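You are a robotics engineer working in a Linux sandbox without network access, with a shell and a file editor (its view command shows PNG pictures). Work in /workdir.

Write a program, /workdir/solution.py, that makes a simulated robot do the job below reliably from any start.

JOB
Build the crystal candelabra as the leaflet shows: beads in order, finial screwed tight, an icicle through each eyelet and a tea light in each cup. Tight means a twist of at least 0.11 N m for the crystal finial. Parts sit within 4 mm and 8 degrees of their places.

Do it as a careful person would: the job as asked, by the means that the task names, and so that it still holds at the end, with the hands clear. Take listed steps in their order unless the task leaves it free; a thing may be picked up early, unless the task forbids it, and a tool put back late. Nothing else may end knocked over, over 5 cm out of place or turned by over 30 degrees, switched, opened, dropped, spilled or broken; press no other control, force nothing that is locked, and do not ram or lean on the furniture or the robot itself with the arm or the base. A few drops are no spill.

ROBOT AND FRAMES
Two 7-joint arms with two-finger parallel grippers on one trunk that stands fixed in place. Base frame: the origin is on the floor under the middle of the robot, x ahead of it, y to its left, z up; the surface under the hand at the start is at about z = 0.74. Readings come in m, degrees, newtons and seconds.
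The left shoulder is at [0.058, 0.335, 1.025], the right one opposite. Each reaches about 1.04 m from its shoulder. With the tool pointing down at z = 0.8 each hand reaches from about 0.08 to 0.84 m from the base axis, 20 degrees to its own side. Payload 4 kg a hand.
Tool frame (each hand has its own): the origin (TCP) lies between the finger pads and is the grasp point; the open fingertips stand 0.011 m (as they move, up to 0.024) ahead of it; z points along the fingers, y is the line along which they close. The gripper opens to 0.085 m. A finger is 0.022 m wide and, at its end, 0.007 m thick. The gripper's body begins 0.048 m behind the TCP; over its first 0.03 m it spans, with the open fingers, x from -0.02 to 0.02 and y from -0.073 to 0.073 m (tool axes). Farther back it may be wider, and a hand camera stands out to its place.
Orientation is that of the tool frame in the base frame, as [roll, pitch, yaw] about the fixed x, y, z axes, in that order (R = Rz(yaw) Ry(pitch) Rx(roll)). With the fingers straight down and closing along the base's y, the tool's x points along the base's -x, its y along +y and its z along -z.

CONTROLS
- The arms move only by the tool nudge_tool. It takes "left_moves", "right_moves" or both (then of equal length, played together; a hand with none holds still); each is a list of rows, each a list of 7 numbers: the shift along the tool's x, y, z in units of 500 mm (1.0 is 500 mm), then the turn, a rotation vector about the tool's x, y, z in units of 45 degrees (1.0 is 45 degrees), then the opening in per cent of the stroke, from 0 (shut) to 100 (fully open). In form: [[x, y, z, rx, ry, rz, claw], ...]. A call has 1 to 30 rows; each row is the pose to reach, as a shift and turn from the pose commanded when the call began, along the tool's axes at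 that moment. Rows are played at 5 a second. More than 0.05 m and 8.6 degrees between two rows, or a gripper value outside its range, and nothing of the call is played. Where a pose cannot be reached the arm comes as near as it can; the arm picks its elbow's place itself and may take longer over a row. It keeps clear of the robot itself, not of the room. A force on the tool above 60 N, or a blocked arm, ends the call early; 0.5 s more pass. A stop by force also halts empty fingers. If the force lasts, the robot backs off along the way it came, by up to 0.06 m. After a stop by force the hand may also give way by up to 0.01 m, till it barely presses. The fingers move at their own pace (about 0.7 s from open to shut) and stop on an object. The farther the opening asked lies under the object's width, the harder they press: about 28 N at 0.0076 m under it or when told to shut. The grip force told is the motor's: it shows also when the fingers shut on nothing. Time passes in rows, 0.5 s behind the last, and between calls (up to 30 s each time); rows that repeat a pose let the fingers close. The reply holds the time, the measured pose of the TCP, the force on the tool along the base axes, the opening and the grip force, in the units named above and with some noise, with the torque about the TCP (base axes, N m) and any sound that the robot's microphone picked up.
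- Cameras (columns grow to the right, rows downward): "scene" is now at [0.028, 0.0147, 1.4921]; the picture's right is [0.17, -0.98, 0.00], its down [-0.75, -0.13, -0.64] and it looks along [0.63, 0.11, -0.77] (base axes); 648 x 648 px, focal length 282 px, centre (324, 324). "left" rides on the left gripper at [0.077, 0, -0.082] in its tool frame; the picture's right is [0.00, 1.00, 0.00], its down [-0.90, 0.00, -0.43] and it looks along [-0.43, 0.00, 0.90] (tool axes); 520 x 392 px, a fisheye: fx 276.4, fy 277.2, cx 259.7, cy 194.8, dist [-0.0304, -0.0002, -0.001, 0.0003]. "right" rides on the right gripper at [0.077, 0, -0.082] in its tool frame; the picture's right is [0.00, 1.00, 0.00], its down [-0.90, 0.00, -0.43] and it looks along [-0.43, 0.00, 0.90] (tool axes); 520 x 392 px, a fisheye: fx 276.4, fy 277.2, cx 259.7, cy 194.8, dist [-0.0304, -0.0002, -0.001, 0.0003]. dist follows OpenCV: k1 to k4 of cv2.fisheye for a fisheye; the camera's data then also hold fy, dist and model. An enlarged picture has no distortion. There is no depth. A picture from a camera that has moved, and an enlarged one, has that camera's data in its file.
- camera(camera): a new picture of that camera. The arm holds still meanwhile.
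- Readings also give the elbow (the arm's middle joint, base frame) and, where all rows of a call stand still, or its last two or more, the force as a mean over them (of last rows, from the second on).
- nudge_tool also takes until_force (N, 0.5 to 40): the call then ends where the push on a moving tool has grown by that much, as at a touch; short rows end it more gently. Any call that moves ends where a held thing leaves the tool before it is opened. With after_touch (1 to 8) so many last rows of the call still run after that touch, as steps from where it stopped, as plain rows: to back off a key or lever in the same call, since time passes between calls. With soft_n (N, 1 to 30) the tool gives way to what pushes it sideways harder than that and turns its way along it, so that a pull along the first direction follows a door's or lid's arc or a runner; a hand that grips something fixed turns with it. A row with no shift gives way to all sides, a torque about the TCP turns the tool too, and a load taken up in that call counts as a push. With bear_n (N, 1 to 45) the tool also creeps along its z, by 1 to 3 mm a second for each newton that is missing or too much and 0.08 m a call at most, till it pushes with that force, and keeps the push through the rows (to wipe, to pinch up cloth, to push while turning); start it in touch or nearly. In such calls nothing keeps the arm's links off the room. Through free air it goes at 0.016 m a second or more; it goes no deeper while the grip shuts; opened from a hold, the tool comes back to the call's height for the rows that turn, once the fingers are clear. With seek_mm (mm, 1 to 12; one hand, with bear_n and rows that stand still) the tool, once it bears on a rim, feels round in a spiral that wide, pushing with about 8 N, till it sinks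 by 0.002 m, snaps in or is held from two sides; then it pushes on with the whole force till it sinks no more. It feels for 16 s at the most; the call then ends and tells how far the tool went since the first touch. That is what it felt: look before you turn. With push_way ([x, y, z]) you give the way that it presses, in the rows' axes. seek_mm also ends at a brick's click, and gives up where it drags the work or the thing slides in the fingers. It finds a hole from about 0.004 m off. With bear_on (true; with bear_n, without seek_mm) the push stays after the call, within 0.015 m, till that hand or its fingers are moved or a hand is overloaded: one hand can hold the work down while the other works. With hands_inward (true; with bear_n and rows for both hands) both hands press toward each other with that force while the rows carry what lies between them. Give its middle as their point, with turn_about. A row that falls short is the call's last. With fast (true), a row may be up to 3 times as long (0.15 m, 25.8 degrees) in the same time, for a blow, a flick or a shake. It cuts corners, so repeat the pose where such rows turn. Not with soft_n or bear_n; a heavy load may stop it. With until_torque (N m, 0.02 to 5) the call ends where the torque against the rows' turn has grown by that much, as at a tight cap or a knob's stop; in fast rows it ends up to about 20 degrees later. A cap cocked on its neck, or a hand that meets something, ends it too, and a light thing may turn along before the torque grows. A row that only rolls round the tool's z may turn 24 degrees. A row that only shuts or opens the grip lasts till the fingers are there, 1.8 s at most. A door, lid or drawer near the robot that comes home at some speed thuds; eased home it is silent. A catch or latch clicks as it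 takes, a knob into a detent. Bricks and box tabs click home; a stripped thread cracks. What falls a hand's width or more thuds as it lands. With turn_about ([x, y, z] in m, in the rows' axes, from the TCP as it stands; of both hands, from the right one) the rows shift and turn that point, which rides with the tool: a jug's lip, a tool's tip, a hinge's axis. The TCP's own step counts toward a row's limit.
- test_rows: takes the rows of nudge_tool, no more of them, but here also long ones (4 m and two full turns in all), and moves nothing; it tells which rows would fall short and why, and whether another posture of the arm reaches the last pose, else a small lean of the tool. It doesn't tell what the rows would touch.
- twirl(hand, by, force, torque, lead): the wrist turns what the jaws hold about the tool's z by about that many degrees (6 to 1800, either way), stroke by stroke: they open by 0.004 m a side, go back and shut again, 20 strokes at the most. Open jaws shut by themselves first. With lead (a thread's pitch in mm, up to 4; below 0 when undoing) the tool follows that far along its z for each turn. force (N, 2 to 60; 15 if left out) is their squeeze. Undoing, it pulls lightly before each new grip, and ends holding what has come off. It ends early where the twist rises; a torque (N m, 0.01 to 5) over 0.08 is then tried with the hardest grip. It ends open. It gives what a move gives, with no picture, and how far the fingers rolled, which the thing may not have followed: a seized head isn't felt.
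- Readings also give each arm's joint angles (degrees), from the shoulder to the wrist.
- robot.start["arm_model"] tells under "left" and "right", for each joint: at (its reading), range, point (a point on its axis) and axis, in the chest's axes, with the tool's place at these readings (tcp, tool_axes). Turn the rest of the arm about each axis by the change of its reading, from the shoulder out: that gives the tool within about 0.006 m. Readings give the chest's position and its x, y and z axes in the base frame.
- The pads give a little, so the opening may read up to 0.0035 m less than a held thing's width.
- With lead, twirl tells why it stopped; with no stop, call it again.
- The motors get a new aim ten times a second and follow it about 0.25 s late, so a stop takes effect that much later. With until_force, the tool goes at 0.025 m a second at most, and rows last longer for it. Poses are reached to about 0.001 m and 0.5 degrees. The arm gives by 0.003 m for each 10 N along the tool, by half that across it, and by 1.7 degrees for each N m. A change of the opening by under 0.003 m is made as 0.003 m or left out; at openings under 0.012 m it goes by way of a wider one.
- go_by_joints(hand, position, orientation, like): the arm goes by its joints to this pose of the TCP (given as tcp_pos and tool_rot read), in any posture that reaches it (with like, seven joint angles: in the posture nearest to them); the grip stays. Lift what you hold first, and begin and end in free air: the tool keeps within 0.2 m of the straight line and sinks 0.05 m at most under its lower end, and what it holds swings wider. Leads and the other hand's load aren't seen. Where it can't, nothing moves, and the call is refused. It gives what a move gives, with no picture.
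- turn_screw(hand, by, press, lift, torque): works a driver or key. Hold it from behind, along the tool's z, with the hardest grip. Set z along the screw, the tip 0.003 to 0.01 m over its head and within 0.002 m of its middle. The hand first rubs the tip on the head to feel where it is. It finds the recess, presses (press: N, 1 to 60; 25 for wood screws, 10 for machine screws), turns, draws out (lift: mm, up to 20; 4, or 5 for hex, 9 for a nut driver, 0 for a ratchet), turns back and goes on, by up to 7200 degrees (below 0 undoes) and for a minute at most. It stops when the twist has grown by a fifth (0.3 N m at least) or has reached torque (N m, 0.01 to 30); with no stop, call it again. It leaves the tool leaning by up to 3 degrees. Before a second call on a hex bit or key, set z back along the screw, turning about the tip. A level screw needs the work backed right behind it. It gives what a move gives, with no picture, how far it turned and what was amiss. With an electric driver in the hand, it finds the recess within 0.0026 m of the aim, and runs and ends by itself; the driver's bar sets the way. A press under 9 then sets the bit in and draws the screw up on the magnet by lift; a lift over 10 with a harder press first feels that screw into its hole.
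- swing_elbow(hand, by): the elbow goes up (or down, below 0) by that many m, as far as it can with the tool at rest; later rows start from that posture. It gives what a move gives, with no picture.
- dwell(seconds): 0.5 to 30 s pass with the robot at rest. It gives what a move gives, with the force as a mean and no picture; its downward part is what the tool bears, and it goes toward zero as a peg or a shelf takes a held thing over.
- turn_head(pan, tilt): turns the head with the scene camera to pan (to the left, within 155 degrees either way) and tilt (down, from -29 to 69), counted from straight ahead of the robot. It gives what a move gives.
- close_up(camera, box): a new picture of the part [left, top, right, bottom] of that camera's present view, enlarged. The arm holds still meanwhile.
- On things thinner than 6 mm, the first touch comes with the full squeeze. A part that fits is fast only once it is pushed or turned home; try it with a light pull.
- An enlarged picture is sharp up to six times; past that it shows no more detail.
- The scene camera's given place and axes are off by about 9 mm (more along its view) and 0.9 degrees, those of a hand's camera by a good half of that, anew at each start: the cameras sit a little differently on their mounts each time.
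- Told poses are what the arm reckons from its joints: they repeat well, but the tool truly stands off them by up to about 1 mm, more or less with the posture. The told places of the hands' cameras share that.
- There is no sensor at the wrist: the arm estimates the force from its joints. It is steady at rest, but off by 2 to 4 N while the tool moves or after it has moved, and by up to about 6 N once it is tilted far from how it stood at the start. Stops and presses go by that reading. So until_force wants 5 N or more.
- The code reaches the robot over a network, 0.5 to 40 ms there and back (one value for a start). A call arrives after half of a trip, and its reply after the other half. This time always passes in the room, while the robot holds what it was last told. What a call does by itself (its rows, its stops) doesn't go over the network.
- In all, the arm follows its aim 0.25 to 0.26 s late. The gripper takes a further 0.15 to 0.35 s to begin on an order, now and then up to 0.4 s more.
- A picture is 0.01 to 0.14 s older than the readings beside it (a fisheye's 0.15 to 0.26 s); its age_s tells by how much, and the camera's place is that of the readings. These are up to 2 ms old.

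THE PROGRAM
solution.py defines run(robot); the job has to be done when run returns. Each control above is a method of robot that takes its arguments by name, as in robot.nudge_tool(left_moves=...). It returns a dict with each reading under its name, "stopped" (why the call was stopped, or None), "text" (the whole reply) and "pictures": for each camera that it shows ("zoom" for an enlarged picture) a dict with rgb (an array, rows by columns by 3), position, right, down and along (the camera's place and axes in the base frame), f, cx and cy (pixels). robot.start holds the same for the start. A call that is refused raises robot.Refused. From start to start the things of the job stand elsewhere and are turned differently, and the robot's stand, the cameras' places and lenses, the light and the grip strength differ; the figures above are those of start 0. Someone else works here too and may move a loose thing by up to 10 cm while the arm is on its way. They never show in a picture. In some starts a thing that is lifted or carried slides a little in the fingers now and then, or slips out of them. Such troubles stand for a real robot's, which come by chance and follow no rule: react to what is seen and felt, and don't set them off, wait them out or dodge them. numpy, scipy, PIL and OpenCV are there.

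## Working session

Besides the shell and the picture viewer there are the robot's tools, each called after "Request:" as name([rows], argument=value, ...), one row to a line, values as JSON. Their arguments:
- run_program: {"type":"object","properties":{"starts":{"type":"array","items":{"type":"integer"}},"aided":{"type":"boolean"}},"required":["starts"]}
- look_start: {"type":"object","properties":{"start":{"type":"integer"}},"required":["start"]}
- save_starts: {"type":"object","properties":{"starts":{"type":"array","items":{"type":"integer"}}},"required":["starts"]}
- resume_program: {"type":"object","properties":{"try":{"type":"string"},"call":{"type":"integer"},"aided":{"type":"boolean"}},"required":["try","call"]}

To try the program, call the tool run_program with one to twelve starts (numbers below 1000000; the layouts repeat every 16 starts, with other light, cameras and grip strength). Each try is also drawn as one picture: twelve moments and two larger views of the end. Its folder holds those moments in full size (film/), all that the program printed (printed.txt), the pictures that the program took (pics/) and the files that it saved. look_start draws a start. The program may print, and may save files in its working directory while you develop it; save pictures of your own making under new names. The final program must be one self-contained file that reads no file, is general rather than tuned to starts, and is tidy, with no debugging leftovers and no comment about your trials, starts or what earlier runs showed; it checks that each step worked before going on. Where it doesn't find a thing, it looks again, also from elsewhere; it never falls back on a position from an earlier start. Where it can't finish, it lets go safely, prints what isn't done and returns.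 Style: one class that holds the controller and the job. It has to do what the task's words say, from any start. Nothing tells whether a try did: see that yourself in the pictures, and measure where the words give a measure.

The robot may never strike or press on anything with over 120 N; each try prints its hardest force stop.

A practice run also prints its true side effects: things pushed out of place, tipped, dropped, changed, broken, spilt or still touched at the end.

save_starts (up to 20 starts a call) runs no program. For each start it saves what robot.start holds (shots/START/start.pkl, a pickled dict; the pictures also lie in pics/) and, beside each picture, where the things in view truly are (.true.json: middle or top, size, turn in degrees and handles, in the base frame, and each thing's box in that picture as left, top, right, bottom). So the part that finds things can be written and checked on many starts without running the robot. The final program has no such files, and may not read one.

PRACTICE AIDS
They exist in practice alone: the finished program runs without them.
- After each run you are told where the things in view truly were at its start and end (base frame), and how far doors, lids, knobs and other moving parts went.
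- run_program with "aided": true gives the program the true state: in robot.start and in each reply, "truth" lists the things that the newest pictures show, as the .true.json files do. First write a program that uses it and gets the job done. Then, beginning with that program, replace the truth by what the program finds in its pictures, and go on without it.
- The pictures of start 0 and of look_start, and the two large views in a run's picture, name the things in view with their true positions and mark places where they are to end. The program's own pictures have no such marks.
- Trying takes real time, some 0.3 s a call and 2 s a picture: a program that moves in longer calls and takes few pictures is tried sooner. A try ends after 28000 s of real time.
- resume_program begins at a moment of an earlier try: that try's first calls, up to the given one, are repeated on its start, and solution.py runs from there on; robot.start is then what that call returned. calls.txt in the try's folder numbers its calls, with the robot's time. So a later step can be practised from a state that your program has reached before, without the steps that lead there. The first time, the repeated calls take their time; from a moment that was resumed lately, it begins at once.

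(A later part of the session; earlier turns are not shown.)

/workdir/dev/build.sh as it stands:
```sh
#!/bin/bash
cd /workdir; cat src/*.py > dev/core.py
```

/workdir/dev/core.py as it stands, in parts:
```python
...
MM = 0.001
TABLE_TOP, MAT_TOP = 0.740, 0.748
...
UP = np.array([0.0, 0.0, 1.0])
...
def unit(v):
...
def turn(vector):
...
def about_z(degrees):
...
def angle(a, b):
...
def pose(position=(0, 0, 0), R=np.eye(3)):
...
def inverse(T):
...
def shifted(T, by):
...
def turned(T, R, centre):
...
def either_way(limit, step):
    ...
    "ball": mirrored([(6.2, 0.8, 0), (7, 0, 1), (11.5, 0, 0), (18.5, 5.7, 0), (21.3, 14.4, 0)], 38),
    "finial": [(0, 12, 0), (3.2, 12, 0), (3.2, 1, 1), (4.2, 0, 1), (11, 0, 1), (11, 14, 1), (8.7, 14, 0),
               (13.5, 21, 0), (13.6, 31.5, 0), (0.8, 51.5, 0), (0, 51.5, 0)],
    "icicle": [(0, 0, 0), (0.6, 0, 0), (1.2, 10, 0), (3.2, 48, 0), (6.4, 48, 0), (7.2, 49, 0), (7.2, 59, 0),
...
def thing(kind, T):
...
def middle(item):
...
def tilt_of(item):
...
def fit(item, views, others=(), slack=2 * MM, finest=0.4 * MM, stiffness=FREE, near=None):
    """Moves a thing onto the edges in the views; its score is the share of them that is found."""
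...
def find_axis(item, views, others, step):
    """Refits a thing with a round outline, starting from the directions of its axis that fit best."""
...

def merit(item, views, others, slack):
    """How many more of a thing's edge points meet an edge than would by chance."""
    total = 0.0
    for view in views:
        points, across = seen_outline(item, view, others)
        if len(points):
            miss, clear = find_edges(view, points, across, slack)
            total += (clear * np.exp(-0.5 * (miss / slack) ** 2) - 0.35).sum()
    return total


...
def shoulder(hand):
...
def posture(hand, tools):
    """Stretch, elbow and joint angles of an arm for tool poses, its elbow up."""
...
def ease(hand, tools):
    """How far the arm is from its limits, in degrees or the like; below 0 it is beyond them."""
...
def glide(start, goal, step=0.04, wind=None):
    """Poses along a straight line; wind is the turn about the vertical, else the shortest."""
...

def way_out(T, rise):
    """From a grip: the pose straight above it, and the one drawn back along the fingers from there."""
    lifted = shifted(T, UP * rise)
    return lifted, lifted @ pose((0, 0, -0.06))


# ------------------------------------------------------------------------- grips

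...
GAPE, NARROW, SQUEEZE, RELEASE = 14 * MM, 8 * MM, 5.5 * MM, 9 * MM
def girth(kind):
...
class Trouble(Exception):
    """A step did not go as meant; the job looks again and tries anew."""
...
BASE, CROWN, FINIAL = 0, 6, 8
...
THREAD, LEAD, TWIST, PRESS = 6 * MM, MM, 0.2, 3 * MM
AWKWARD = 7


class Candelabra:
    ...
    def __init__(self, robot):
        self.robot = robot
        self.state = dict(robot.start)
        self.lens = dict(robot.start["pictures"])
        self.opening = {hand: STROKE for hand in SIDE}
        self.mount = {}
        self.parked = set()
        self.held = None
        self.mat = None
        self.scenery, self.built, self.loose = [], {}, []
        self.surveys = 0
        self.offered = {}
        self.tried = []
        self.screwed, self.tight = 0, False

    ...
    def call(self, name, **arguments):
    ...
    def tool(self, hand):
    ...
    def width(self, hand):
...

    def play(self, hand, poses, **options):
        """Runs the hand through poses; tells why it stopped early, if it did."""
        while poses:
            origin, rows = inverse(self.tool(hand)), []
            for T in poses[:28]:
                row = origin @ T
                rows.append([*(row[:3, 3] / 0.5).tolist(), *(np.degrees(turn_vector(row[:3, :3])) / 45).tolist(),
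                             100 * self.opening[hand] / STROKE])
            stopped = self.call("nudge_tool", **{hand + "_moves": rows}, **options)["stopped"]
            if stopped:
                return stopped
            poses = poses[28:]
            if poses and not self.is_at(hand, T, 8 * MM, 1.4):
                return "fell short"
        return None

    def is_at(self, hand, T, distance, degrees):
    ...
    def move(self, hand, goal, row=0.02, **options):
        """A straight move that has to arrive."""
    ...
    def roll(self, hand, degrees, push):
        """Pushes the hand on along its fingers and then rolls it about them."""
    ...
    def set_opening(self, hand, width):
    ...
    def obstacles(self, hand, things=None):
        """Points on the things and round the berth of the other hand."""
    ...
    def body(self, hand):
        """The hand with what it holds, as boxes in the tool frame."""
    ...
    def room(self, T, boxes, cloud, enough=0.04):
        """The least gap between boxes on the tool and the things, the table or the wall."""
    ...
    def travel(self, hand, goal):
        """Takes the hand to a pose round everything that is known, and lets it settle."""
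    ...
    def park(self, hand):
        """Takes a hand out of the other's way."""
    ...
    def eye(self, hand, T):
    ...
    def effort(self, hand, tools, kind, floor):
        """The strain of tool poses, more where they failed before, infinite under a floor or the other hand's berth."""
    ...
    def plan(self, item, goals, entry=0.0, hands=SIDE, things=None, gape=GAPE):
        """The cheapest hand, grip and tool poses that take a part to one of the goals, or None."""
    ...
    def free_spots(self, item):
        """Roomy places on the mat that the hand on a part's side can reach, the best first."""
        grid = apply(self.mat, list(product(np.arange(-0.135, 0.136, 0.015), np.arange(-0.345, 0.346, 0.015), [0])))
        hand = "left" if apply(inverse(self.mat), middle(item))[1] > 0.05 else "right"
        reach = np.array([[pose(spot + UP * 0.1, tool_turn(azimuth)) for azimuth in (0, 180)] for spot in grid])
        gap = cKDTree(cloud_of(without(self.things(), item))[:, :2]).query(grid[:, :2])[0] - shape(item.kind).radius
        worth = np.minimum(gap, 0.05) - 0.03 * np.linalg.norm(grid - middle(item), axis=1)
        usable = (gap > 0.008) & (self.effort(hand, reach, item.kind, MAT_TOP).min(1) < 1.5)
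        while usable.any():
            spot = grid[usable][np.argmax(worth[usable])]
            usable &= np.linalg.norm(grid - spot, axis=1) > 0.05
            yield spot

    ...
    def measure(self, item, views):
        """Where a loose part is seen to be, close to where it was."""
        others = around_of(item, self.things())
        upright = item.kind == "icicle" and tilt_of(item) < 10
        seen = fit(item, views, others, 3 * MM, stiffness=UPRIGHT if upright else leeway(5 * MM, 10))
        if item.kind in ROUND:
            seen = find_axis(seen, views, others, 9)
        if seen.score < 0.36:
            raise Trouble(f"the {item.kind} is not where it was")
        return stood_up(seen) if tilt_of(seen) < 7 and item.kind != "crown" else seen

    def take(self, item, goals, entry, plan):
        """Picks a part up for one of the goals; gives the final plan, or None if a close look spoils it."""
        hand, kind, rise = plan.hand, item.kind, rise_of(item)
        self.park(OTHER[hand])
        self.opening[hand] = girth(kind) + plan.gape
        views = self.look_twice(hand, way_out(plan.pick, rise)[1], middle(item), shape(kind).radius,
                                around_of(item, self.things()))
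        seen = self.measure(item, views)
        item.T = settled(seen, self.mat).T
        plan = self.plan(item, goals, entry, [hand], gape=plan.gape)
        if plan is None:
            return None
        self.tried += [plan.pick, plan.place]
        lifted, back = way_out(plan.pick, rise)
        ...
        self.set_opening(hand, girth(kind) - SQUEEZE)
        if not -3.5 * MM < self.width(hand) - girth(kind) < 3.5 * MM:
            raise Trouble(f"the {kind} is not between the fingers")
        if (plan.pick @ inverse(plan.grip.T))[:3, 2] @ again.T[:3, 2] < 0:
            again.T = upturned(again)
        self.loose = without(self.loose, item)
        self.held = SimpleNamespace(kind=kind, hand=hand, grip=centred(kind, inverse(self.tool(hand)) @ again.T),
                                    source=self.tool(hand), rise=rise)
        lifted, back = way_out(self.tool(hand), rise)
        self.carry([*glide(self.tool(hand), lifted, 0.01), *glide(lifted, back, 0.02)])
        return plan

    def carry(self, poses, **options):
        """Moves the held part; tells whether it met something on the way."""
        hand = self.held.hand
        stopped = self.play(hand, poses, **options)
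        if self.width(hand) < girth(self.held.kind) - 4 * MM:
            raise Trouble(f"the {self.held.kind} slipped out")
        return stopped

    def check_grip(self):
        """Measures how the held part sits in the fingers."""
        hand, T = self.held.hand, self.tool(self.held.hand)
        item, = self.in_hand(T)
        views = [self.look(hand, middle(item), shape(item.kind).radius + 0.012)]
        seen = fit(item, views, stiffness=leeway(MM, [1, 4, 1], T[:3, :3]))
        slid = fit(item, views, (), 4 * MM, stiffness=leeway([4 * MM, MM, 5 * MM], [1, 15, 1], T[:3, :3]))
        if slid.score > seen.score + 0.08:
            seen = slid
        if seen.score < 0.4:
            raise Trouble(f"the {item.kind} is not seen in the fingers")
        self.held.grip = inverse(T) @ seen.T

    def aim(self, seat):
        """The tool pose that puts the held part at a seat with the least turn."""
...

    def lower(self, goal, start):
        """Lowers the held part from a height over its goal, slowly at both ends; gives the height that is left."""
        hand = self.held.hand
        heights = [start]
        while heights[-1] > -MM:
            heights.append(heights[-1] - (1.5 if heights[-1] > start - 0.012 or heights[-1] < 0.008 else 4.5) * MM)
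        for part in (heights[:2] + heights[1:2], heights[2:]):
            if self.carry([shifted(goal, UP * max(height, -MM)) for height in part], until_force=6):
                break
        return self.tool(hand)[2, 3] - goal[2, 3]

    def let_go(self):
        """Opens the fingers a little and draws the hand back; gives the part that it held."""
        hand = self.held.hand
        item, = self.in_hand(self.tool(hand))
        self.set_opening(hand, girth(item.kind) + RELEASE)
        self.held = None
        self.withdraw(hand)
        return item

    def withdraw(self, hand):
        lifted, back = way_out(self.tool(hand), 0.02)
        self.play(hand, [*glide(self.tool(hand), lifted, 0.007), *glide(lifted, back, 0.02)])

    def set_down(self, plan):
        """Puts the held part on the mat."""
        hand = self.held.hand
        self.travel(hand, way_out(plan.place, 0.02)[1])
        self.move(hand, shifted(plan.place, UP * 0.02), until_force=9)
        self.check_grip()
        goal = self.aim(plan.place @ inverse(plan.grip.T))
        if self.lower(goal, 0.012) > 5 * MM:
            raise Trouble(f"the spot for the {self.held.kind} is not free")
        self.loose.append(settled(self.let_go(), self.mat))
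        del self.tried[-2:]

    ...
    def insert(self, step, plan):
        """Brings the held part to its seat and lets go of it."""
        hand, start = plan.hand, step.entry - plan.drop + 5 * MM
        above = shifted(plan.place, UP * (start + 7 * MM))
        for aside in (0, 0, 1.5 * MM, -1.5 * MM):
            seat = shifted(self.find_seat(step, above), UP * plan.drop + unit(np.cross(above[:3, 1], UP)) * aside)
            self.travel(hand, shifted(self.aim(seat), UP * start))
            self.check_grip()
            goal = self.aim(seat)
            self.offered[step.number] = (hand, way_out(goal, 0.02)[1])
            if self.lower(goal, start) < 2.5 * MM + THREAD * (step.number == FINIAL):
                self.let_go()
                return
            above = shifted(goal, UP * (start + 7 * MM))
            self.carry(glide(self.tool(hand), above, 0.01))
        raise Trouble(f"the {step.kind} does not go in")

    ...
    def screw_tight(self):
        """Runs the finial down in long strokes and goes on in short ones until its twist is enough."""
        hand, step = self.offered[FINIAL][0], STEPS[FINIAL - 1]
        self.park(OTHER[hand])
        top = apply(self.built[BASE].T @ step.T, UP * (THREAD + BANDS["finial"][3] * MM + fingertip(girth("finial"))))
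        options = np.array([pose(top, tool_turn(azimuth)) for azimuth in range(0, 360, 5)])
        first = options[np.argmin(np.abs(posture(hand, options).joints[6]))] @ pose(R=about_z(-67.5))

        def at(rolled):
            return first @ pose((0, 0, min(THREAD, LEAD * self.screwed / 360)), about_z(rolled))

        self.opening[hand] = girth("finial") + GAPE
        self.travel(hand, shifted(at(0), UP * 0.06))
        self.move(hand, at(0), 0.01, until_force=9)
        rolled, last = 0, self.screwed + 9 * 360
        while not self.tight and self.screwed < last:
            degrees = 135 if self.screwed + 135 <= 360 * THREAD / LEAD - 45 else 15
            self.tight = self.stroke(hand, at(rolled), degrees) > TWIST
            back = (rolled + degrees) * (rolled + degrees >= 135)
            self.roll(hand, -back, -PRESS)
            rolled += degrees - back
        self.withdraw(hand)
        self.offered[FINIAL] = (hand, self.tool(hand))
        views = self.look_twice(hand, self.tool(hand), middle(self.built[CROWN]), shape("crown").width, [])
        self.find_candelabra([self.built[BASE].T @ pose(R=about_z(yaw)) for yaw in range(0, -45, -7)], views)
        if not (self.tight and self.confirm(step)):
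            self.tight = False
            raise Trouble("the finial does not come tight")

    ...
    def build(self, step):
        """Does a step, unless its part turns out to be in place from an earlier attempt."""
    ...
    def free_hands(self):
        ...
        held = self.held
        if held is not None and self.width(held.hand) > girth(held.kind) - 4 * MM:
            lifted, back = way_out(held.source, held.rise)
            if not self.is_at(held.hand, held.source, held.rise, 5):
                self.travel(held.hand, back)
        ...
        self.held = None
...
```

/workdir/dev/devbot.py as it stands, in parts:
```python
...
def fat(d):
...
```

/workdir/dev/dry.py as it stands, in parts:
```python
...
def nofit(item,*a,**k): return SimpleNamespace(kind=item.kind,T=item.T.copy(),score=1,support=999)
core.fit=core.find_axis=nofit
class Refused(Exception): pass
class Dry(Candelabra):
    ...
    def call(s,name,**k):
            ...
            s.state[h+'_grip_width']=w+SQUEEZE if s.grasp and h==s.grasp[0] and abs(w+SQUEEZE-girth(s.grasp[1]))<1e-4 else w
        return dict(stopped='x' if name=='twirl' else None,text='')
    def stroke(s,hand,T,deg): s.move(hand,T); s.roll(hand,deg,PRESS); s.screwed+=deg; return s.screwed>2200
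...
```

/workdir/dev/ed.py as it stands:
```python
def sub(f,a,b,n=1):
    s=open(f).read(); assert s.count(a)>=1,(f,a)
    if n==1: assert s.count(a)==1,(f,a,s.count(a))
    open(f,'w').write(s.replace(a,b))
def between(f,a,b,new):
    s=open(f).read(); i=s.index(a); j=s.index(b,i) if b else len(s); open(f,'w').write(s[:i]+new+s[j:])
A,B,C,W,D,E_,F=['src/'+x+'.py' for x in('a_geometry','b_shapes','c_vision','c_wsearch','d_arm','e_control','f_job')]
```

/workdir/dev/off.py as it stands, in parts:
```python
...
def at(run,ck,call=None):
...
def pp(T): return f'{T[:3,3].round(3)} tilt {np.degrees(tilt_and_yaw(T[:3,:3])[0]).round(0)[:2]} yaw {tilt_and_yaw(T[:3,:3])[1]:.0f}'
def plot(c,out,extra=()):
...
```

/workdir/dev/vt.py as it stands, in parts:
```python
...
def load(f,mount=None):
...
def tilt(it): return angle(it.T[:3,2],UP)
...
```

```bash
cd /workdir && cp -r src /tmp/src_019 && cat > /tmp/e1.py <<'EOF'
import sys; sys.path.insert(0,'dev')
from ed import *
sub(B,"(11, 0, 1), (11, 14, 1), (8.7, 14, 0),","(11, 0, 1), (11, 14, 2), (8.7, 14, 0),")
sub(B,"(0.8, 51.5, 0), (0, 51.5, 0)","(0.9, 51.5, 1), (0, 51.5, 0)")
between(D,"def way_out(","# ------------------------------------------------------------------------- grips",'''def eased(hand, T):
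    """A pose leaned to or from the shoulder by as little as the arm needs."""
    axis = unit(np.cross(UP, shoulder(hand) - T[:3, 3]))
    options = np.array([turned(T, turn(axis * np.radians(lean)), T[:3, 3]) for lean in either_way(12, 3)])
    return options[np.argmax(np.minimum(ease(hand, options), 3))]


def way_out(hand, T, rise=0.02):
    """From a grip: the pose straight above it, and the one drawn back along the fingers from there."""
    lifted = shifted(T, UP * rise)
    return lifted, eased(hand, lifted @ pose((0, 0, -0.06)))


''')
sub(F,"way_out(T, rise)","way_out(hand, T, rise)",2)
sub(F,"way_out(plan.pick, rise)","way_out(hand, plan.pick, rise)",2)
sub(F,"way_out(self.tool(hand), rise)","way_out(hand, self.tool(hand), rise)")
sub(F,"way_out(self.tool(hand), 0.02)","way_out(hand, self.tool(hand))")
sub(F,"way_out(held.source, held.rise)","way_out(held.hand, held.source, held.rise)")
sub(F,"self.travel(hand, shifted(at(0), UP * 0.06))\n        self.move(hand, at(0), 0.01, until_force=9)",
      "lifted, back = way_out(hand, at(0))\n        self.travel(hand, back)\n        self.move(hand, lifted, until_force=9)\n        self.move(hand, at(0), 0.01, until_force=9)")
sub(F,"""            back = (rolled + degrees) * (rolled + degrees >= 135)
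            self.roll(hand, -back, -PRESS)
            rolled += degrees - back
""","""            rewind = (rolled + degrees) * (rolled + degrees >= 135)
            self.roll(hand, -rewind, -PRESS)
            rolled += degrees - rewind
""")
sub(F,"""        usable = (gap > 0.008) & (self.effort(hand, reach, item.kind, MAT_TOP).min(1) < 1.5)
""","""        usable = (gap > 0.008) & (self.effort(hand, reach, item.kind, MAT_TOP).min(1) < 1.5)
        usable &= (away > 0.05) | (tilt_of(item) > 7)
""")
sub(F,"""        worth = np.minimum(gap, 0.05) - 0.03 * np.linalg.norm(grid - middle(item), axis=1)
""","""        away = np.linalg.norm((grid - middle(item))[:, :2], axis=1)
        worth = np.minimum(gap, 0.05) - 0.03 * away
""")
# slip check in play
sub(E_,"""            stopped = self.call("nudge_tool", **{hand + "_moves": rows}, **options)["stopped"]
""","""            stopped = self.call("nudge_tool", **{hand + "_moves": rows}, **options)["stopped"]
            if self.held is not None and not self.still_held():
                raise Trouble(f"the {self.held.kind} slipped out")
""")
sub(E_,'''    def play(self, hand, poses, **options):''','''    def still_held(self):
        hand = self.held.hand
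        return self.state[hand + "_gripper_force"] > 6 and self.width(hand) > girth(self.held.kind) - 4.5 * MM

    def play(self, hand, poses, **options):''')
between(F,"    def carry(self","    def check_grip","")
sub(F,"self.carry([*glide(self.tool(hand), lifted, 0.01), *glide(lifted, back, 0.02)])","self.play(hand, glide(self.tool(hand), lifted, 0.01) + glide(lifted, back, 0.02))")
sub(F,"self.play(hand, [*glide(self.tool(hand), lifted, 0.007), *glide(lifted, back, 0.02)])","self.play(hand, glide(self.tool(hand), lifted, 0.007) + glide(lifted, back, 0.02))")
sub(F,"if self.carry([shifted","if self.play(hand, [shifted")
sub(F,"self.carry(glide(self.tool(hand), above, 0.01))","self.play(hand, glide(self.tool(hand), above, 0.01))")
sub(F,"""        self.set_opening(hand, girth(item.kind) + RELEASE)
        self.held = None
""","""        self.held = None
        self.set_opening(hand, girth(item.kind) + RELEASE)
""")
sub(F,'''    def lower(self, goal, start):''','''    def line_up(self, seat, height):
        """Brings the held part to a height over a seat, as it truly sits in the fingers; gives the tool pose at the seat."""
        for _ in range(3):
            self.travel(self.held.hand, shifted(self.aim(seat), UP * height))
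            self.check_grip()
            goal = self.aim(seat)
            if self.is_at(self.held.hand, shifted(goal, UP * height), 3 * MM, 5):
                return goal
        raise Trouble(f"the {self.held.kind} does not keep still in the fingers")

    def lower(self, goal, start):''')
sub(F,"""        self.travel(hand, way_out(plan.place, 0.02)[1])
        self.move(hand, shifted(plan.place, UP * 0.02), until_force=9)
        self.check_grip()
        goal = self.aim(plan.place @ inverse(plan.grip.T))
        if self.lower(goal, 0.012) > 5 * MM:
""","""        self.travel(hand, way_out(hand, plan.place)[1])
        goal = self.line_up(plan.place @ inverse(plan.grip.T), 0.02)
        if self.lower(goal, 0.016) > SEATED:
""")
sub(F,"""            self.travel(hand, shifted(self.aim(seat), UP * start))
            self.check_grip()
            goal = self.aim(seat)
            self.offered[step.number] = (hand, way_out(goal, 0.02)[1])
            if self.lower(goal, start) < 2.5 * MM + THREAD * (step.number == FINIAL):
""","""            goal = self.line_up(seat, start)
            self.offered[step.number] = (hand, way_out(hand, goal)[1])
            if self.lower(goal, start) < (THREAD + 2.5 * MM if step.number == FINIAL else SEATED):
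""")
sub(E_,"AWKWARD = 7\n","# A part that stops within SEATED of its seat is in; a plan that costs over AWKWARD is worth a change of grip.\nSEATED, AWKWARD = 4.5 * MM, 7\n")
EOF
python /tmp/e1.py && bash dev/build.sh && grep -n "way_out\|carry" src/*.py | cut -c1-150; cat dev/vt.py dev/off.py dev/allscans.py; grep -n -A8 "take spacer" runs/019_start14/log.txt | head -14
```

```text
src/d_arm.py:100:def way_out(hand, T, rise=0.02):
src/f_job.py:17:        lifted, back = way_out(hand, T, rise)
src/f_job.py:51:                box, carried = np.array([[part.min(0), part.max(0)]]), way_out(hand, T, rise)[1] @ inverse(T) @ item.T
src/f_job.py:137:        views = self.look_twice(hand, way_out(hand, plan.pick, rise)[1], middle(item), shape(kind).radius,
src/f_job.py:145:        lifted, back = way_out(hand, plan.pick, rise)
src/f_job.py:162:        lifted, back = way_out(hand, self.tool(hand), rise)
src/f_job.py:220:        lifted, back = way_out(hand, self.tool(hand))
src/f_job.py:226:        self.travel(hand, way_out(hand, plan.place)[1])
src/f_job.py:291:            self.offered[step.number] = (hand, way_out(hand, goal)[1])
src/f_job.py:341:        lifted, back = way_out(hand, at(0))
src/f_job.py:384:            lifted, back = way_out(held.hand, held.source, held.rise)
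import sys,os; sys.path.insert(0,'/workdir/dev')
from devbot import *
def load(f,mount=None):
    L=[fat(d) for d in pickle.load(open(f,'rb'))]
    if mount:
        for v in L: v.T=v.T@mount[v.camera]
    return L
def draw(v,items,others=(),size=None,crop=None,col=(255,0,0)):
    k=2; im=cv2.resize(v.rgb,None,fx=k,fy=k,interpolation=cv2.INTER_CUBIC)
    for it in items:
        p,a=seen_outline(it,v,[o for o in others if o is not it])
        for q in project(v,p): cv2.circle(im,(int(round((q[0]+.5)*k*16-8)),int(round((q[1]+.5)*k*16-8))),26,col,-1,cv2.LINE_AA,4)
    if crop is not None:
        c=(project(v,crop[0])+.5)*k; r=v.f*crop[1]/np.linalg.norm(crop[0]-v.T[:3,3])*k
        im=cv2.warpAffine(im,np.array([[size/2/r,0,size/2-c[0]*size/2/r],[0,size/2/r,size/2-c[1]*size/2/r]]),(size,size),flags=cv2.INTER_LINEAR)
    return im if size is None else cv2.resize(im,(size,size),interpolation=cv2.INTER_AREA)
def sheet(ims,cols,out='m.jpg',labels=None):
    sz=ims[0].shape[0]; sw=ims[0].shape[1]; W=np.zeros(((len(ims)+cols-1)//cols*sz,cols*sw,3),np.uint8)
    for j,im in enumerate(ims):
        im=im.copy()
        if labels: cv2.putText(im,str(labels[j]),(3,12),0,.42,(255,255,0),1,cv2.LINE_AA)
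        W[j//cols*sz:j//cols*sz+sz,j%cols*sw:j%cols*sw+sw]=im
    cv2.imwrite(out,W[...,::-1],[1,90])
def tilt(it): return angle(it.T[:3,2],UP)
MOUNT=pickle.load(open('/workdir/dev/mounts.pkl','rb'))
def old(run,s=0):
    out=[]
    for e in pickle.load(open(f'/workdir/runs/{run}_start{s}/log.pkl','rb')):
        p=e['pic']; P=e['pose']
        v=SimpleNamespace(rgb=p['rgb'],f=p['f'],centre=np.array([p['cx'],p['cy']])-.5,T=told_pose(p)@MOUNT[s][e['hand']],blurred={},camera=e['hand'],hands=[],tag=e['tag'],pose=P,w=e['w'])
        out.append(v)
    return out
def ortho(v,O,ex,ey,xr,yr,size,grid=5,label=1):
    res=max(xr[1]-xr[0],yr[1]-yr[0])/size
    xs=xr[0]+(np.arange(size)+.5)*res; ys=yr[1]-(np.arange(size)+.5)*res
    X=O+(xs[None,:,None]*ex+ys[:,None,None]*ey)*MM
    im=cv2.remap(v.rgb,project(v,X).astype('f4'),None,cv2.INTER_CUBIC); o=im.copy()
    for g in np.arange(np.ceil(xr[0]/grid),xs[-1]/grid):
        c=int((g*grid-xr[0])/res); cv2.line(o,(c,0),(c,size),(255,0,0) if g==0 else (0,160,255),1)
        if g%label==0: cv2.putText(im,f'{g*grid:.0f}',(c-6,10),0,0.36,(255,0,0))
    for g in np.arange(np.ceil(ys[-1]/grid),yr[1]/grid):
        c=int((yr[1]-g*grid)/res); cv2.line(o,(0,c),(size,c),(255,0,0) if g==0 else (0,160,255),1)
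        if g%label==0: cv2.putText(im,f'{g*grid:.0f}',(0,c),0,0.36,(255,0,0))
    return cv2.addWeighted(im,0.75,o,0.25,0)
def tomo(pairs,rmax,zr,size=390,profile=None,at=(0,0),phis=None):
    res=max(rmax,zr[1]-zr[0])/size
    n=size//2; rs=(np.arange(n)+.5)*res*2; zs=zr[1]-(np.arange(n)+.5)*res*2
    acc=np.zeros((n,n)); cnt=0
    for v,T in pairs:
        g=cv2.GaussianBlur(np.sqrt(v.rgb.astype('f4')+8),(0,0),1.0); gx=cv2.Sobel(g,-1,1,0); gy=cv2.Sobel(g,-1,0,1)
        for ph in np.linspace(0,2*np.pi,60,endpoint=False):
            e=np.array([np.cos(ph),np.sin(ph),0]); t=np.array([-e[1],e[0],0])
            P=apply(T,(rs[None,:,None]*e+zs[:,None,None]*UP+[*at,0])*MM); q=project(v,P).astype('f4')
            c=P[n//2,n//4]; d=project(v,c+T[:3,:3]@t*MM)-project(v,c); w=np.linalg.norm(d); d/=w
            s=np.linalg.norm(cv2.remap(gx,q,None,1)*(-d[1])+cv2.remap(gy,q,None,1)*d[0],axis=-1)
            acc+=s/(s+2); cnt+=1
    acc/=cnt; im=cv2.applyColorMap(np.uint8(255*np.clip((acc-np.percentile(acc,20))/(acc.max()-np.percentile(acc,20)),0,1)),cv2.COLORMAP_INFERNO)[...,::-1]
    im=cv2.resize(np.ascontiguousarray(im),(size,size),interpolation=cv2.INTER_CUBIC); o=im.copy(); grid=2 if res*size<30 else 5
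    for g in np.arange(0,res*size,grid): c=int(g/res); cv2.line(o,(c,0),(c,size),(0,200,255)); cv2.putText(im,f'{g:.0f}',(c-5,size-3),0,.36,(0,255,255))
    for g in np.arange(np.ceil(zs[-1]/grid)*grid,zr[1],grid): c=int((zr[1]-g)/res); cv2.line(o,(0,c),(size,c),(0,200,255)); cv2.putText(im,f'{g:.0f}',(size-22,c),0,.36,(0,255,255))
    im=cv2.addWeighted(im,.8,o,.2,0)
    if profile is not None: cv2.polylines(im,[np.int32([[p[0]/res,(zr[1]-p[1])/res] for p in profile])],True,(0,255,0),1,cv2.LINE_AA)
    return im
def flat_fit(kind,T,vs,slack=2*MM,z=True):
    f=thing(kind,T)
    for k in range(2):
        f=fit(f,vs,slack=slack,upright=True,finest=.3*MM)
        if z: f.T[2,3]=T[2,3]
        slack=MM
    return f
from vt import *
def at(run,ck,call=None):
    s=int(run.split('start')[1]); c=Candelabra(SimpleNamespace(start=pickle.load(open(f'/workdir/shots/{s%16}/start.pkl','rb'))))
    vars(c).update(pickle.load(open(f'/workdir/runs/{run}/ck{ck}.pkl','rb')))
    for n,name,k,r in pickle.load(open(f'/workdir/runs/{run}/trace.pkl','rb')):
        if n<=(call or ck): c.state.update(r)
    return c
def pp(T): return f'{T[:3,3].round(3)} tilt {np.degrees(tilt_and_yaw(T[:3,:3])[0]).round(0)[:2]} yaw {tilt_and_yaw(T[:3,:3])[1]:.0f}'
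def plot(c,out,extra=()):
    k=900; im=np.full((int(.62*k),int(1.2*k),3),255,np.uint8); P=lambda p:(int((.6-p[1])*k),int((.36-p[0])*k))
    cv2.rectangle(im,P([-.16,-.38]),P([.16,.38]),(200,200,200),1); cv2.line(im,P([-.3,WALL]),P([.4,WALL]),(0,0,0))
    for it in c.things():
        for p in apply(inverse(c.mat),cloud_of([it])[1:]): cv2.circle(im,P(p),0,(0,0,255) if it.kind=='finial' else (120,90,60),-1)
        if among(it,c.loose): cv2.putText(im,it.kind[:3],P(apply(inverse(c.mat),middle(it))),0,.4,(0,140,0))
    for h in SIDE: cv2.circle(im,P(apply(inverse(c.mat),c.berth(h))),5,(255,0,255),-1)
    return im
# python dev/allscans.py run:scan ... ; prints scores of the found parts
from mo import *
for a in sys.argv[1:]:
    run,n=a.split(':'); c,V,X=loadscan(run,n); t=time.time(); sc={}; e0=core.examined
    def ex(g,*a):
        r=e0(g,*a)
        if r is not None: sc.setdefault(r.kind,[]).append((middle(r),r.score))
        return r
    core.examined=ex
    try: c.make_out(V,X)
    except Trouble as e: print(a,'TROUBLE',e); continue
    finally: core.examined=e0
    S=lambda i:max([s for m,s in sc.get(i.kind,[]) if np.linalg.norm(m-middle(i))<.006]+[0])
    print(a,round(time.time()-t),' '.join(f'{i.kind[:2]}{S(i)*100:.0f}'+(f'@{tilt(i):.0f}' if tilt(i)>1 else '') for i in sorted(c.loose,key=lambda i:i.kind) if S(i)),dict(c.missing()) or '',flush=True)
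    pickle.dump(dict(mat=c.mat,scenery=c.scenery,built=c.built,loose=c.loose),open(f'/tmp/w_{run}_{n}.pkl','wb'))
28:[182 185s] take spacer [ 0.653 -0.113  0.751] tilt 28 seat right 24 2.6
29-[188 193s]   fit measure spacer 0.68 n388 d[-0.2  0.3  0.3] w[ 0.6 -0.9 -0.4]
30:[191 198s]   fit take spacer 0.72 n194 d[ 0.1 -0.4 -0. ] w[-0.  -0.   0.2]
31-[194 204s]  took pitch 24 lift -3.5 lean 3,24 drop 0 w 0.0276 F 20.0
32-[200 214s]   fit find_seat base 0.60 n117 d[-1.8  0.2  0.1] w[-0. -0. -0.]
33-[202 215s]   fit check_grip spacer 0.74 n174 d[-0.4  0.6  0.3] w[0. 0. 0.]
34-[202 215s]   fit check_grip spacer 0.74 n175 d[-0.8  0.5  0.7] w[ 0.  -0.5  0. ] slid
35-[205 224s]  lower left 0.8 off [ 0.6 -0. ] [0.6, 0.2, 3.4]
36-[211 231s]   fit confirm spacer 0.55 n302 d[ 0.2 -0.6  1.4] w[0.3 0.5 0. ]
37-[211 231s] STEP 4 ball real 560 cpu 44
38-[211 231s] take ball [ 0.679 -0.27   0.759] tilt 0 seat right 0 1.1
--
48:[237 270s] take spacer [ 0.546 -0.367  0.757] tilt 20 seat right -12 4.5
49-[242 276s]   fit measure spacer 0.49 n397 d[-1.1  0.5 -5.7] w[17.2  5.5  0.7]
```

```bash
cd /workdir && cat > /tmp/t1.py <<'EOF'
import sys; sys.path.insert(0,'/workdir/dev')
from vt import *
import glob
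def relean(item,views,others):
    guesses=[thing(item.kind,turned(item.T,turn(about_z(yaw)[:,0]*np.radians(16)),middle(item))) for yaw in range(0,360,60)]
    fits=[fit(g,views,others,3*MM) for g in [item,*guesses]]
    return max(fits,key=lambda f:merit(f,views,others,.5*MM))
for f in sorted(glob.glob('/workdir/runs/01[89]_start*/s[0-9]*.pkl')):
    if '019_start3' in f and int(f[-6:-4])>9: continue
    for p in pickle.load(open(f,'rb')):
        if p['who']=='measure' and p['kind'] in('spacer','foot','light','finial'):
            V=[fat(v) for v in p['views']]; O=[thing(*o) for o in p['others']]; it=thing(p['kind'],p['item'])
            a=fit(it,V,O,*p['a'],**p['k']); t=time.time(); b=relean(a,V,O); t=time.time()-t
            d=np.linalg.norm(middle(a)-middle(b))*1e3; w=angle(a.T[:3,2],b.T[:3,2])
            if d>1 or w>3 or a.score<.55: print(f.split('/')[3],p['n'],p['kind'],f'{a.score:.2f}->{b.score:.2f} d{d:.1f} w{w:.0f} tilts {tilt(it):.0f} {tilt(a):.0f} {tilt(b):.0f} t{t:.1f}',flush=True)
EOF
python /tmp/t1.py
```

```text
019_start14 242 spacer 0.48->0.66 d1.7 w30 tilts 20 5 30 t0.3
```

```bash
cd /workdir && cat > /tmp/e2.py <<'EOF'
import sys; sys.path.insert(0,'dev')
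from ed import *
sub(W,'''def merit(item, views''','''def find_lean(item, views, others):
    """Refits a thing, starting from leans to all sides."""
    leans = [np.eye(3)] + [turn(about_z(yaw)[:, 0] * np.radians(16)) for yaw in range(0, 360, 60)]
    fits = [fit(thing(item.kind, turned(item.T, R, middle(item))), views, others, 3 * MM) for R in leans]
    return max(fits, key=lambda found: merit(found, views, others, 0.5 * MM))


def merit(item, views''')
sub(F,'''            seen = find_axis(seen, views, others, 9)
''','''            seen = find_axis(seen, views, others, 9)
        elif not upright and item.kind != "crown":
            seen = find_lean(seen, views, others)
''')
EOF
python /tmp/e2.py && bash dev/build.sh && (python dev/allscans.py 018_start2:1 019_start3:1 019_start5:1 018_start7:1 018_start9:1 012_start1:1 012_start6:1 012_start8:1 > o1.txt 2>&1 &  python dev/allscans.py 019_start12:1 019_start13:1 019_start14:1 019_start15:1 012_start10:1 015_start0:1 015_start4:1 015_start11:1 > o2.txt 2>&1; wait); cat o1.txt o2.txt
```

```text
018_start2:1 10 ba78 be91 be85 cr79 cu84 cu84 cu83 cu77 fi79@89 fo84 li96@22 li84 li76 li65 sp85 sp77 
019_start3:1 14 ba72 be88 be82 cr82 cu85@49 cu84 cu84 cu81 fi82@92 fo82 li94@19 li89@18 li83 li67 sp77 sp75 
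019_start5:1 44 ba76 be83 be65 cr74 cu79 cu74 cu71 cu67@49 fi78@87 fo69 li87@22 li67 li66 li60 sp71 sp68 
018_start7:1 12 ba61 be85 be82 cr74 cu82 cu80 cu77 cu76 fi83@89 fo84 li81@19 li78@14 li68 li67 sp80 sp77 
018_start9:1 11 ba59 be89 be78 cr82 cu85 cu82 cu78 cu77 fi79@88 fo83 li94@24 li77 li71 li68 sp78 sp78 
012_start1:1 31 ba73 be88 be85 cr77 cu80@49 cu79 cu76 cu71 fi78@91 fo80 li91@17 li83@21 li69 li67 sp77 sp76 
012_start6:1 30 ba60 be88 be87 cr81 cu79 cu77 cu73 cu64@35 fi72@88 fo79 li92@18 li89@16 li86@25 li77 sp77 sp74 
012_start8:1 11 ba76 be91 be75@87 cr82 cu88 cu83 cu83 cu77@10 fi80@88 fo86 li85@15 li75 li74 li73 sp81 sp79@18 
019_start12:1 41 ba72 be81 be76 cr81 cu78 cu75 cu74 cu72 fi75@87 fo69 li91@24 li79 li72 li61 sp79 sp68 
019_start13:1 12 ba72 be87 be84 cr80 cu81 cu80 cu78 cu76 fi86@92 fo81 li83@17 li70 li69 li67 sp82 sp74 
019_start14:1 33 ba57 be79 be78 cr76 cu76 cu75 cu72 cu72 fi71@89 fo80 li74 li72@21 li70 li68 sp75@28 
019_start15:1 47 ba67 be73 be72 cr82 cu76 cu74 cu69 cu60@50 fi75@89 fo76 li93@23 li82 li74 li58 sp74 sp72@32 
012_start10:1 10 ba80 be89 be87 cr77 cu91 cu84 cu78 fi77@89 fo82 li86@22 li83@25 li82@18 li72 sp87 sp75 
015_start0:1 30 ba72 be83 be78 cr79 cu86 cu83 cu81 cu75 fi78@89 fo78@18 li80@15 li74 li70 li69 sp79 sp77 
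015_start4:1 33 ba64 be86 be78 cr84 cu83 cu83 cu79 cu73 fi69@87 fo83 li93@22 li83@17 li69 li68 sp80 sp79 
015_start11:1 30 ba76 be85 be82 cr82 cu85 cu68@67 cu67@50 cu64@44 fi81@92 fo83 li92@18 li72 li68 li66 sp81 sp78@22 
```

```bash
cd /workdir && ls /tmp/w_*.pkl | head -40 >/dev/null; for a in 018_start2 019_start3 019_start5 018_start7 018_start9 012_start1 012_start6 012_start8 019_start12 019_start13 019_start14 019_start15 012_start10 015_start0 015_start4 015_start11; do n=${a#*start}; cp /tmp/w_${a}_1.pkl dev/world$n.pkl; done; (python dev/dry.py 3 5 0 1 2 4 6 7 > o1.txt 2>&1 & python dev/dry.py 8 9 10 11 12 13 14 15 > o2.txt 2>&1; wait); cat o1.txt o2.txt | sed 's/icicle/ic/g; s/spacer/sp/g; s/light/li/g; s/ | /|/g'
```

```text
Traceback (most recent call last):
  File "/workdir/dev/dry.py", line 38, in <module>
    c.build(st)
    ~~~~~~~^^^^
  File "/workdir/dev/core.py", line 1730, in build
    self.insert(step, self.fetch(step))
                      ~~~~~~~~~~^^^^^^
  File "/workdir/dev/core.py", line 1623, in fetch
    if plan := self.take(plans[0][0], goals, step.entry, plans[0][1]):
               ~~~~~~~~~^^^^^^^^^^^^^^^^^^^^^^^^^^^^^^^^^^^^^^^^^^^^^
  File "/workdir/dev/dry.py", line 27, in take
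    s.grasp=(plan.hand,item.kind); t0=tilt_of(item); p=super().take(item,goals,entry,plan)
                                                       ~~~~~~~~~~~~^^^^^^^^^^^^^^^^^^^^^^^
  File "/workdir/dev/core.py", line 1496, in take
    seen = self.measure(item, views)
  File "/workdir/dev/core.py", line 1484, in measure
    seen = find_lean(seen, views, others)
  File "/workdir/dev/core.py", line 663, in find_lean
    return max(fits, key=lambda found: merit(found, views, others, 0.5 * MM))
  File "/workdir/dev/core.py", line 663, in <lambda>
    return max(fits, key=lambda found: merit(found, views, others, 0.5 * MM))
                                       ~~~~~^^^^^^^^^^^^^^^^^^^^^^^^^^^^^^^^
  File "/workdir/dev/core.py", line 670, in merit
    points, across = seen_outline(item, view, others)
                     ~~~~~~~~~~~~^^^^^^^^^^^^^^^^^^^^
  File "/workdir/dev/core.py", line 367, in seen_outline
    eye = view.T[:3, 3]
          ^^^^^^
AttributeError: 'types.SimpleNamespace' object has no attribute 'T'
Traceback (most recent call last):
  File "/workdir/dev/dry.py", line 38, in <module>
    c.build(st)
    ~~~~~~~^^^^
  File "/workdir/dev/core.py", line 1730, in build
    self.insert(step, self.fetch(step))
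                      ~~~~~~~~~~^^^^^^
  File "/workdir/dev/core.py", line 1623, in fetch
    if plan := self.take(plans[0][0], goals, step.entry, plans[0][1]):
               ~~~~~~~~~^^^^^^^^^^^^^^^^^^^^^^^^^^^^^^^^^^^^^^^^^^^^^
  File "/workdir/dev/dry.py", line 27, in take
    s.grasp=(plan.hand,item.kind); t0=tilt_of(item); p=super().take(item,goals,entry,plan)
                                                       ~~~~~~~~~~~~^^^^^^^^^^^^^^^^^^^^^^^
  File "/workdir/dev/core.py", line 1496, in take
    seen = self.measure(item, views)
  File "/workdir/dev/core.py", line 1484, in measure
    seen = find_lean(seen, views, others)
  File "/workdir/dev/core.py", line 663, in find_lean
    return max(fits, key=lambda found: merit(found, views, others, 0.5 * MM))
  File "/workdir/dev/core.py", line 663, in <lambda>
    return max(fits, key=lambda found: merit(found, views, others, 0.5 * MM))
                                       ~~~~~^^^^^^^^^^^^^^^^^^^^^^^^^^^^^^^^
  File "/workdir/dev/core.py", line 670, in merit
    points, across = seen_outline(item, view, others)
                     ~~~~~~~~~~~~^^^^^^^^^^^^^^^^^^^^
  File "/workdir/dev/core.py", line 367, in seen_outline
    eye = view.T[:3, 3]
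          ^^^^^^
AttributeError: 'types.SimpleNamespace' object has no attribute 'T'
```

```bash
cd /workdir && sed -i 's/core.fit=core.find_axis=nofit/core.fit=core.find_axis=core.find_lean=nofit/; s/^        return dict(stopped=/            s.state[h+"_gripper_force"]=20\n        return dict(stopped=/' dev/dry.py && (python dev/dry.py 3 5 0 1 2 4 6 7 > o1.txt 2>&1 & python dev/dry.py 8 9 10 11 12 13 14 15 > o2.txt 2>&1; wait); cat o1.txt o2.txt | sed 's/icicle/ic/g; s/spacer/sp/g; s/light/li/g; s/ | /|/g'
```

```text
3 cpu 22 robot 949s calls 525 looks 176 foot:r36(36,36)d54 6.4|bead:r24(24,24)d10 1.8|sp:r0d52 3.3|ball:r12(12,12)d32 1.4|sp:l12(12,12)d1 1.7|crown:l0 0.9|bead:r-12(12,12) 0.9|>finial@92:r-90(2,2) 1.4|>finial@92:r-45(47,45) 4.5|finial:r0 1.2|ic:l12(12,12) 1.2|ic:l0 0.2|ic:r12(12,12) 1.6|ic:r24(24,24) 2.5|cup:r12(12,12) 1.3|cup@49:r24(25,24) 1.2|cup:r0 0.6|cup:r-12(12,12) 0.6|li:r12(12,12) 2.5|li:l0 1.5|li@18:r0(18,0) 1.3|>li@19:l-24(5,24) 1.8|li:r12(12,12) 1.8
5 cpu 19 robot 868s calls 455 looks 168 foot:r-45(45,45) 5.0|bead:r24(24,24)d10 1.9|sp:r0d52 3.1|ball:r12(12,12)d31 1.4|sp:l12(12,12)d1 1.9|crown:l12(12,12) 1.0|bead:r-12(12,12) 0.9|>finial@87:r45(42,45) 4.8|finial:r0 1.0|ic:l12(12,12) 1.2|ic:l0 0.2|ic:l0 1.0|ic:l24(24,24) 2.2|cup:r12(12,12) 1.3|cup:r12(12,12) 1.0|cup:r0 0.5|cup@49:r36(13,36) 1.7|li:r12(12,12) 2.6|li:l0 1.5|li@22:l0(22,0) 1.5|li:l12(12,12) 2.9
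0 cpu 26 robot 941s calls 499 looks 176 foot@18:l-45(30,45) 5.0|bead:r24(24,24)d10 1.8|sp:r0d52 3.2|ball:r12(12,12)d31 1.4|>sp:l12(12,12) 3.5|sp:r0d4 1.2|>finial@89:r90(1,1) 2.4|crown:l0 0.4|bead:r12(12,12) 0.9|>finial@89:r45(44,45) 3.3|finial:r0 0.9|ic:l0 0.2|ic:l0 0.2|ic:l0 0.6|ic:l0 0.7|cup:l12(12,12) 0.8|cup:r12(12,12) 0.9|cup:r0 0.2|cup:r-12(12,12) 0.8|li:l0 1.9|li:l0 1.4|li:r-12(12,12) 1.7|li@15:r0(15,0) 2.1
1 cpu 9 robot 278s calls 139 looks 56 foot:r-45(45,45) 5.1|bead:r24(24,24)d10 1.7|sp:r-36(36,36) 3.5|ball:r0d32 1.2|sp:r12(12,12)d1 1.9|crown:l12(11,12) 1.1|bead:r0 0.3|TROUBLE no clear way for the right hand
2 cpu 23 robot 880s calls 457 looks 168 foot:r-45(45,45) 4.9|bead:r24(24,24)d10 1.9|sp:r0d52 3.0|ball:r12(12,12)d31 1.4|sp:r12(12,12)d0 2.1|crown:l-12(13,12) 1.0|bead:l-36(36,36) 2.5|>finial@89:r-45(44,45) 3.9|finial:r0 0.4|ic:l0 0.8|ic:l0 0.2|ic:l0 0.9|ic:l12(12,12) 2.0|cup:r12(12,12) 0.8|cup:l0 0.2|cup:r0 0.3|cup:r0 0.4|li:r12(12,12) 2.3|li:l0 1.3|li:l0 1.6|li@22:r-12(10,12) 2.1
4 cpu 25 robot 952s calls 501 looks 176 >foot:l-24(24,24) 3.0|foot:l-45(45,45) 5.1|bead:r24(24,24)d10 1.8|sp:l0d52 2.9|ball:r12(12,12)d31 1.7|sp:r0d4 1.6|crown:l0 0.9|bead:r0 0.4|>finial@87:r75(12,12) 1.4|>finial@87:r-45(42,45) 4.1|finial:r0 0.6|ic:l0 0.2|ic:l0 0.5|ic:l0 0.5|ic:l0 0.4|cup:l-12(12,12) 0.8|cup:r12(12,12) 0.8|cup:r0 0.2|cup:r-12(12,12) 0.8|li@22:l0(22,0) 1.6|li:l-12(12,12) 2.2|li@17:r0(17,0) 1.2|li:r-12(12,12) 1.8
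6 cpu 21 robot 875s calls 467 looks 168 foot:r-45(45,45) 5.1|bead:r24(24,24)d10 1.9|sp:r0d52 2.8|ball:r0d32 1.1|sp:r-12(12,12)d1 1.9|crown:l0 0.6|bead:r-12(12,12) 0.8|>finial@88:r-45(45,45) 7.1|finial:r0 0.4|ic:r0 0.3|ic:l0 0.1|ic:l0 0.2|ic:l0 0.5|cup:l0 0.3|cup:l-12(12,12) 0.7|cup:r0 0.4|cup@35:r12(23,12) 0.9|li:r0 1.2|li@25:r0(25,0) 1.6|li@18:l0(18,0) 1.2|li@16:l-24(8,24) 3.1
7 cpu 25 robot 897s calls 479 looks 172 foot:r-45(45,45) 4.9|bead:r24(24,24)d10 1.9|sp:r0d52 2.8|ball:r0d32 1.1|sp:r-12(12,12)d1 2.1|crown:l0 0.4|bead:r-12(12,12) 1.2|>finial@89:r-90(1,1) 2.0|>finial@89:r-45(46,45) 5.6|finial:r0 0.2|ic:r0 0.3|ic:l0 0.2|ic:l0 0.1|ic:r0 0.3|cup:r0 0.3|cup:r0 0.5|cup:r0 0.6|cup:r-24(24,24) 1.3|li:r0 1.0|li@19:r0(19,0) 1.4|li@14:l0(14,0) 1.3|li:l0 1.5
8 cpu 26 robot 973s calls 511 looks 176 foot:r-45(45,45) 5.0|bead:r24(24,24)d10 1.8|sp@18:l36(18,36) 2.5|ball:r12(12,12)d31 1.4|sp:r0d4 1.4|crown:l0 0.5|>bead@87:r45(43,45) 5.2|bead:r12(12,12) 0.6|>finial@88:r-75(13,13) 1.9|>finial@88:r-45(43,45) 4.6|finial:r0 0.9|ic:l0 0.2|ic:l0 0.2|ic:l0 0.2|ic:l0 0.6|cup:l-12(12,12) 0.7|cup:r12(12,12) 0.9|cup@10:r0(10,0) 0.3|cup:r-12(12,12) 0.6|li:l0 1.7|li:l0 1.5|li@15:r0(15,0) 1.2|li:l0 2.1
9 cpu 20 robot 880s calls 468 looks 168 foot:r45(45,45)d38 6.4|bead:r24(24,24)d10 1.9|sp:r0d52 3.3|ball:r12(12,12)d31 1.5|sp:r-12(12,12)d1 2.0|>finial@88:r45(43,45) 3.6|crown:l12(11,12) 0.9|bead:r-12(12,12) 0.9|finial:r0 0.2|ic:r12(12,12) 1.1|ic:r0 0.2|ic:r0 0.6|ic:r12(12,12) 1.5|cup:r0 0.8|cup:l0 0.3|cup:l0 0.4|cup:r-12(12,12) 0.8|li@24:r12(12,12) 2.1|li:l0 1.0|li:l0 1.1|li:l12(12,12) 2.3
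10 cpu 22 robot 926s calls 493 looks 172 foot:r-45(45,45) 5.0|bead:r24(24,24)d10 1.9|sp:l0d52 2.8|ball:r12(12,12)d31 1.6|sp:l0d4 1.0|crown:l0 0.5|bead:r12(12,12) 1.0|>finial@89:r90(1,1) 1.5|>finial@89:r-45(46,45) 6.6|finial:l0 1.1|ic:l0 0.2|ic:l0 0.3|ic:l0 0.7|ic:l0 0.3|cup:l0 0.8|cup:r24(24,24) 1.4|cup:r0 0.6|cup:r12(12,12) 1.0|li@25:r24(1,24) 3.0|li:r24(24,24) 3.3|li@22:r0(22,0) 1.6|li@18:l-36(18,36) 3.4
11 cpu 26 robot 920s calls 489 looks 172 foot:l-45(45,45) 5.3|bead:l24(24,24)d10 2.0|sp@22:l-36(14,36) 2.6|ball:r0d32 1.2|sp:r0d4 1.1|crown:l0 0.7|bead:r0 0.6|>finial@92:r45(47,45) 4.5|finial:r0 0.3|ic:l0 0.2|ic:l0 0.4|ic:l0 0.5|ic:l0 0.4|cup:r12(12,12) 0.9|cup@50:r-45(5,45) 2.3|cup@44:r36(13,36) 3.0|>cup@67:r60(15,7) 2.4|cup@67:r36(31,36) 2.4|li:r0 1.0|li:r0 1.0|li:r-12(12,12) 1.8|li@18:l-36(18,36) 3.5
12 cpu 20 robot 891s calls 478 looks 168 foot:r-45(45,45) 4.8|bead:r24(24,24)d10 1.8|sp:r0d52 3.0|ball:r0d32 1.2|sp:r0d4 1.5|crown:l0 0.7|bead:r-12(12,12) 0.9|>finial@87:r45(44,45) 6.9|finial:r0 0.4|ic:l0 1.0|ic:l0 0.4|ic:l0 0.2|ic:l12(12,12) 1.3|cup:l12(12,12) 1.0|cup:l-12(12,12) 0.7|cup:r0 0.2|cup:r-12(12,12) 0.8|li:r12(12,12) 1.9|li:l0 0.9|li:l0 1.1|li@24:l-24(0,24) 3.0
13 cpu 21 robot 908s calls 499 looks 172 foot:r-45(45,45) 4.9|bead:r24(24,24)d10 1.8|sp:r0d52 3.0|ball:r0d32 1.2|sp:r0d4 0.9|crown:l12(12,12) 1.0|bead:r0 0.4|>finial@92:r75(17,17) 1.5|>finial@92:r45(49,45) 6.6|finial:r0 0.4|ic:l12(12,12) 1.5|ic:l0 0.9|ic:l12(12,12) 1.6|ic:r12(12,12) 1.6|cup:r12(12,12) 0.9|cup:l0 0.6|cup:r0 0.4|cup:r0 0.6|li:r12(12,12) 2.0|li:l0 1.6|li:l0 1.0|li@17:l12(5,12) 2.3
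14 cpu 22 robot 898s calls 485 looks 168 foot:r-45(45,45) 4.9|bead:r24(24,24)d10 1.8|sp@28:r24(4,24) 2.5|ball:r0d32 1.1|sp@20:r-12(30,12) 4.5|crown:l0 0.5|bead:r-12(12,12) 1.0|>finial@89:r45(44,45) 3.6|finial:r0 0.2|ic:l0 0.1|ic:l0 0.2|ic:l0 0.2|ic:l0 0.3|cup:l0 0.7|cup:r0 0.5|cup:r0 0.4|cup:r-12(12,12) 1.1|li:l0 1.2|li:l0 1.3|li@21:r0(21,0) 1.3|li:l0 1.7
15 cpu 22 robot 941s calls 500 looks 176 foot:r-45(45,45) 4.8|bead:r24(24,24)d10 1.7|sp@32:r45(13,45) 3.6|ball:r0d32 1.1|sp:r0d4 2.6|>finial@89:r-90(1,1) 1.4|crown:l0 0.6|bead:r-12(12,12) 1.0|>finial@89:r-90(1,1) 1.6|>finial@89:r45(44,45) 4.3|finial:r0 0.2|ic:r0 0.7|ic:l0 0.3|ic:l0 0.2|ic:l12(12,12) 1.4|cup:r0 0.7|cup:l0 0.2|cup:r-12(12,12) 0.8|cup@50:r-45(5,45) 2.8|li:r0 1.3|li:l0 1.1|li:l0 1.1|li@23:l-24(1,24) 3.0
```

```bash
cd /workdir && cat > /tmp/t2.py <<'EOF'
import sys; sys.path.insert(0,'/workdir/dev')
from dry import *
from off import pp,plot
c=Dry(1); c.out=[]
r0=Dry.route
def route(s,hand,goal,*a):
    try: return r0(s,hand,goal,*a)
    except Trouble:
        T=s.tool(hand); cl=s.obstacles(hand); b=s.body(hand)
        for X in (T,goal): print(hand,pp(X),'ease',ease(hand,X).round(1),'room',round(s.room(X,b,cl),4),np.round(posture(hand,X).joints),posture(hand,X).stretch.round(3))
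        print(s.state[hand+'_joint angles'][6]); print([f.name for f in traceback.extract_stack()][-6:]); raise
Dry.route=route
c.park('right'); c.park('left')
try:
    for st in STEPS: c.build(st)
except Trouble: pass
cv2.imwrite('m.jpg',plot(c,None))
EOF
python /tmp/t2.py
```

```text
right [ 0.619 -0.064  1.001] tilt [-0.  0.] yaw -169 ease 19.5 room 0.04 [ 29.  47.  10.  44.  -7.  90. -12.] 0.683
right [ 0.599 -0.395  0.865] tilt [-37.  21.] yaw 24 ease 17.8 room 0.04 [  14.   62.    9.   53.   25.   93. -169.] 0.658
-11.695115523272477
['move_to', 'take', 'take', 'look_twice', 'travel', 'route']
right [ 0.48  -0.401  1.05 ] tilt [0. 0.] yaw 150 ease 18.1 room 0.04 [  7.  17.  22.  86.  -6.  78. -14.] 0.541
right [ 0.599 -0.395  0.865] tilt [-37.  21.] yaw 24 ease 17.8 room 0.04 [  14.   62.    9.   53.   25.   93. -169.] 0.658
-14.438667907262982
['move_to', 'take', 'take', 'look_twice', 'travel', 'route']
```

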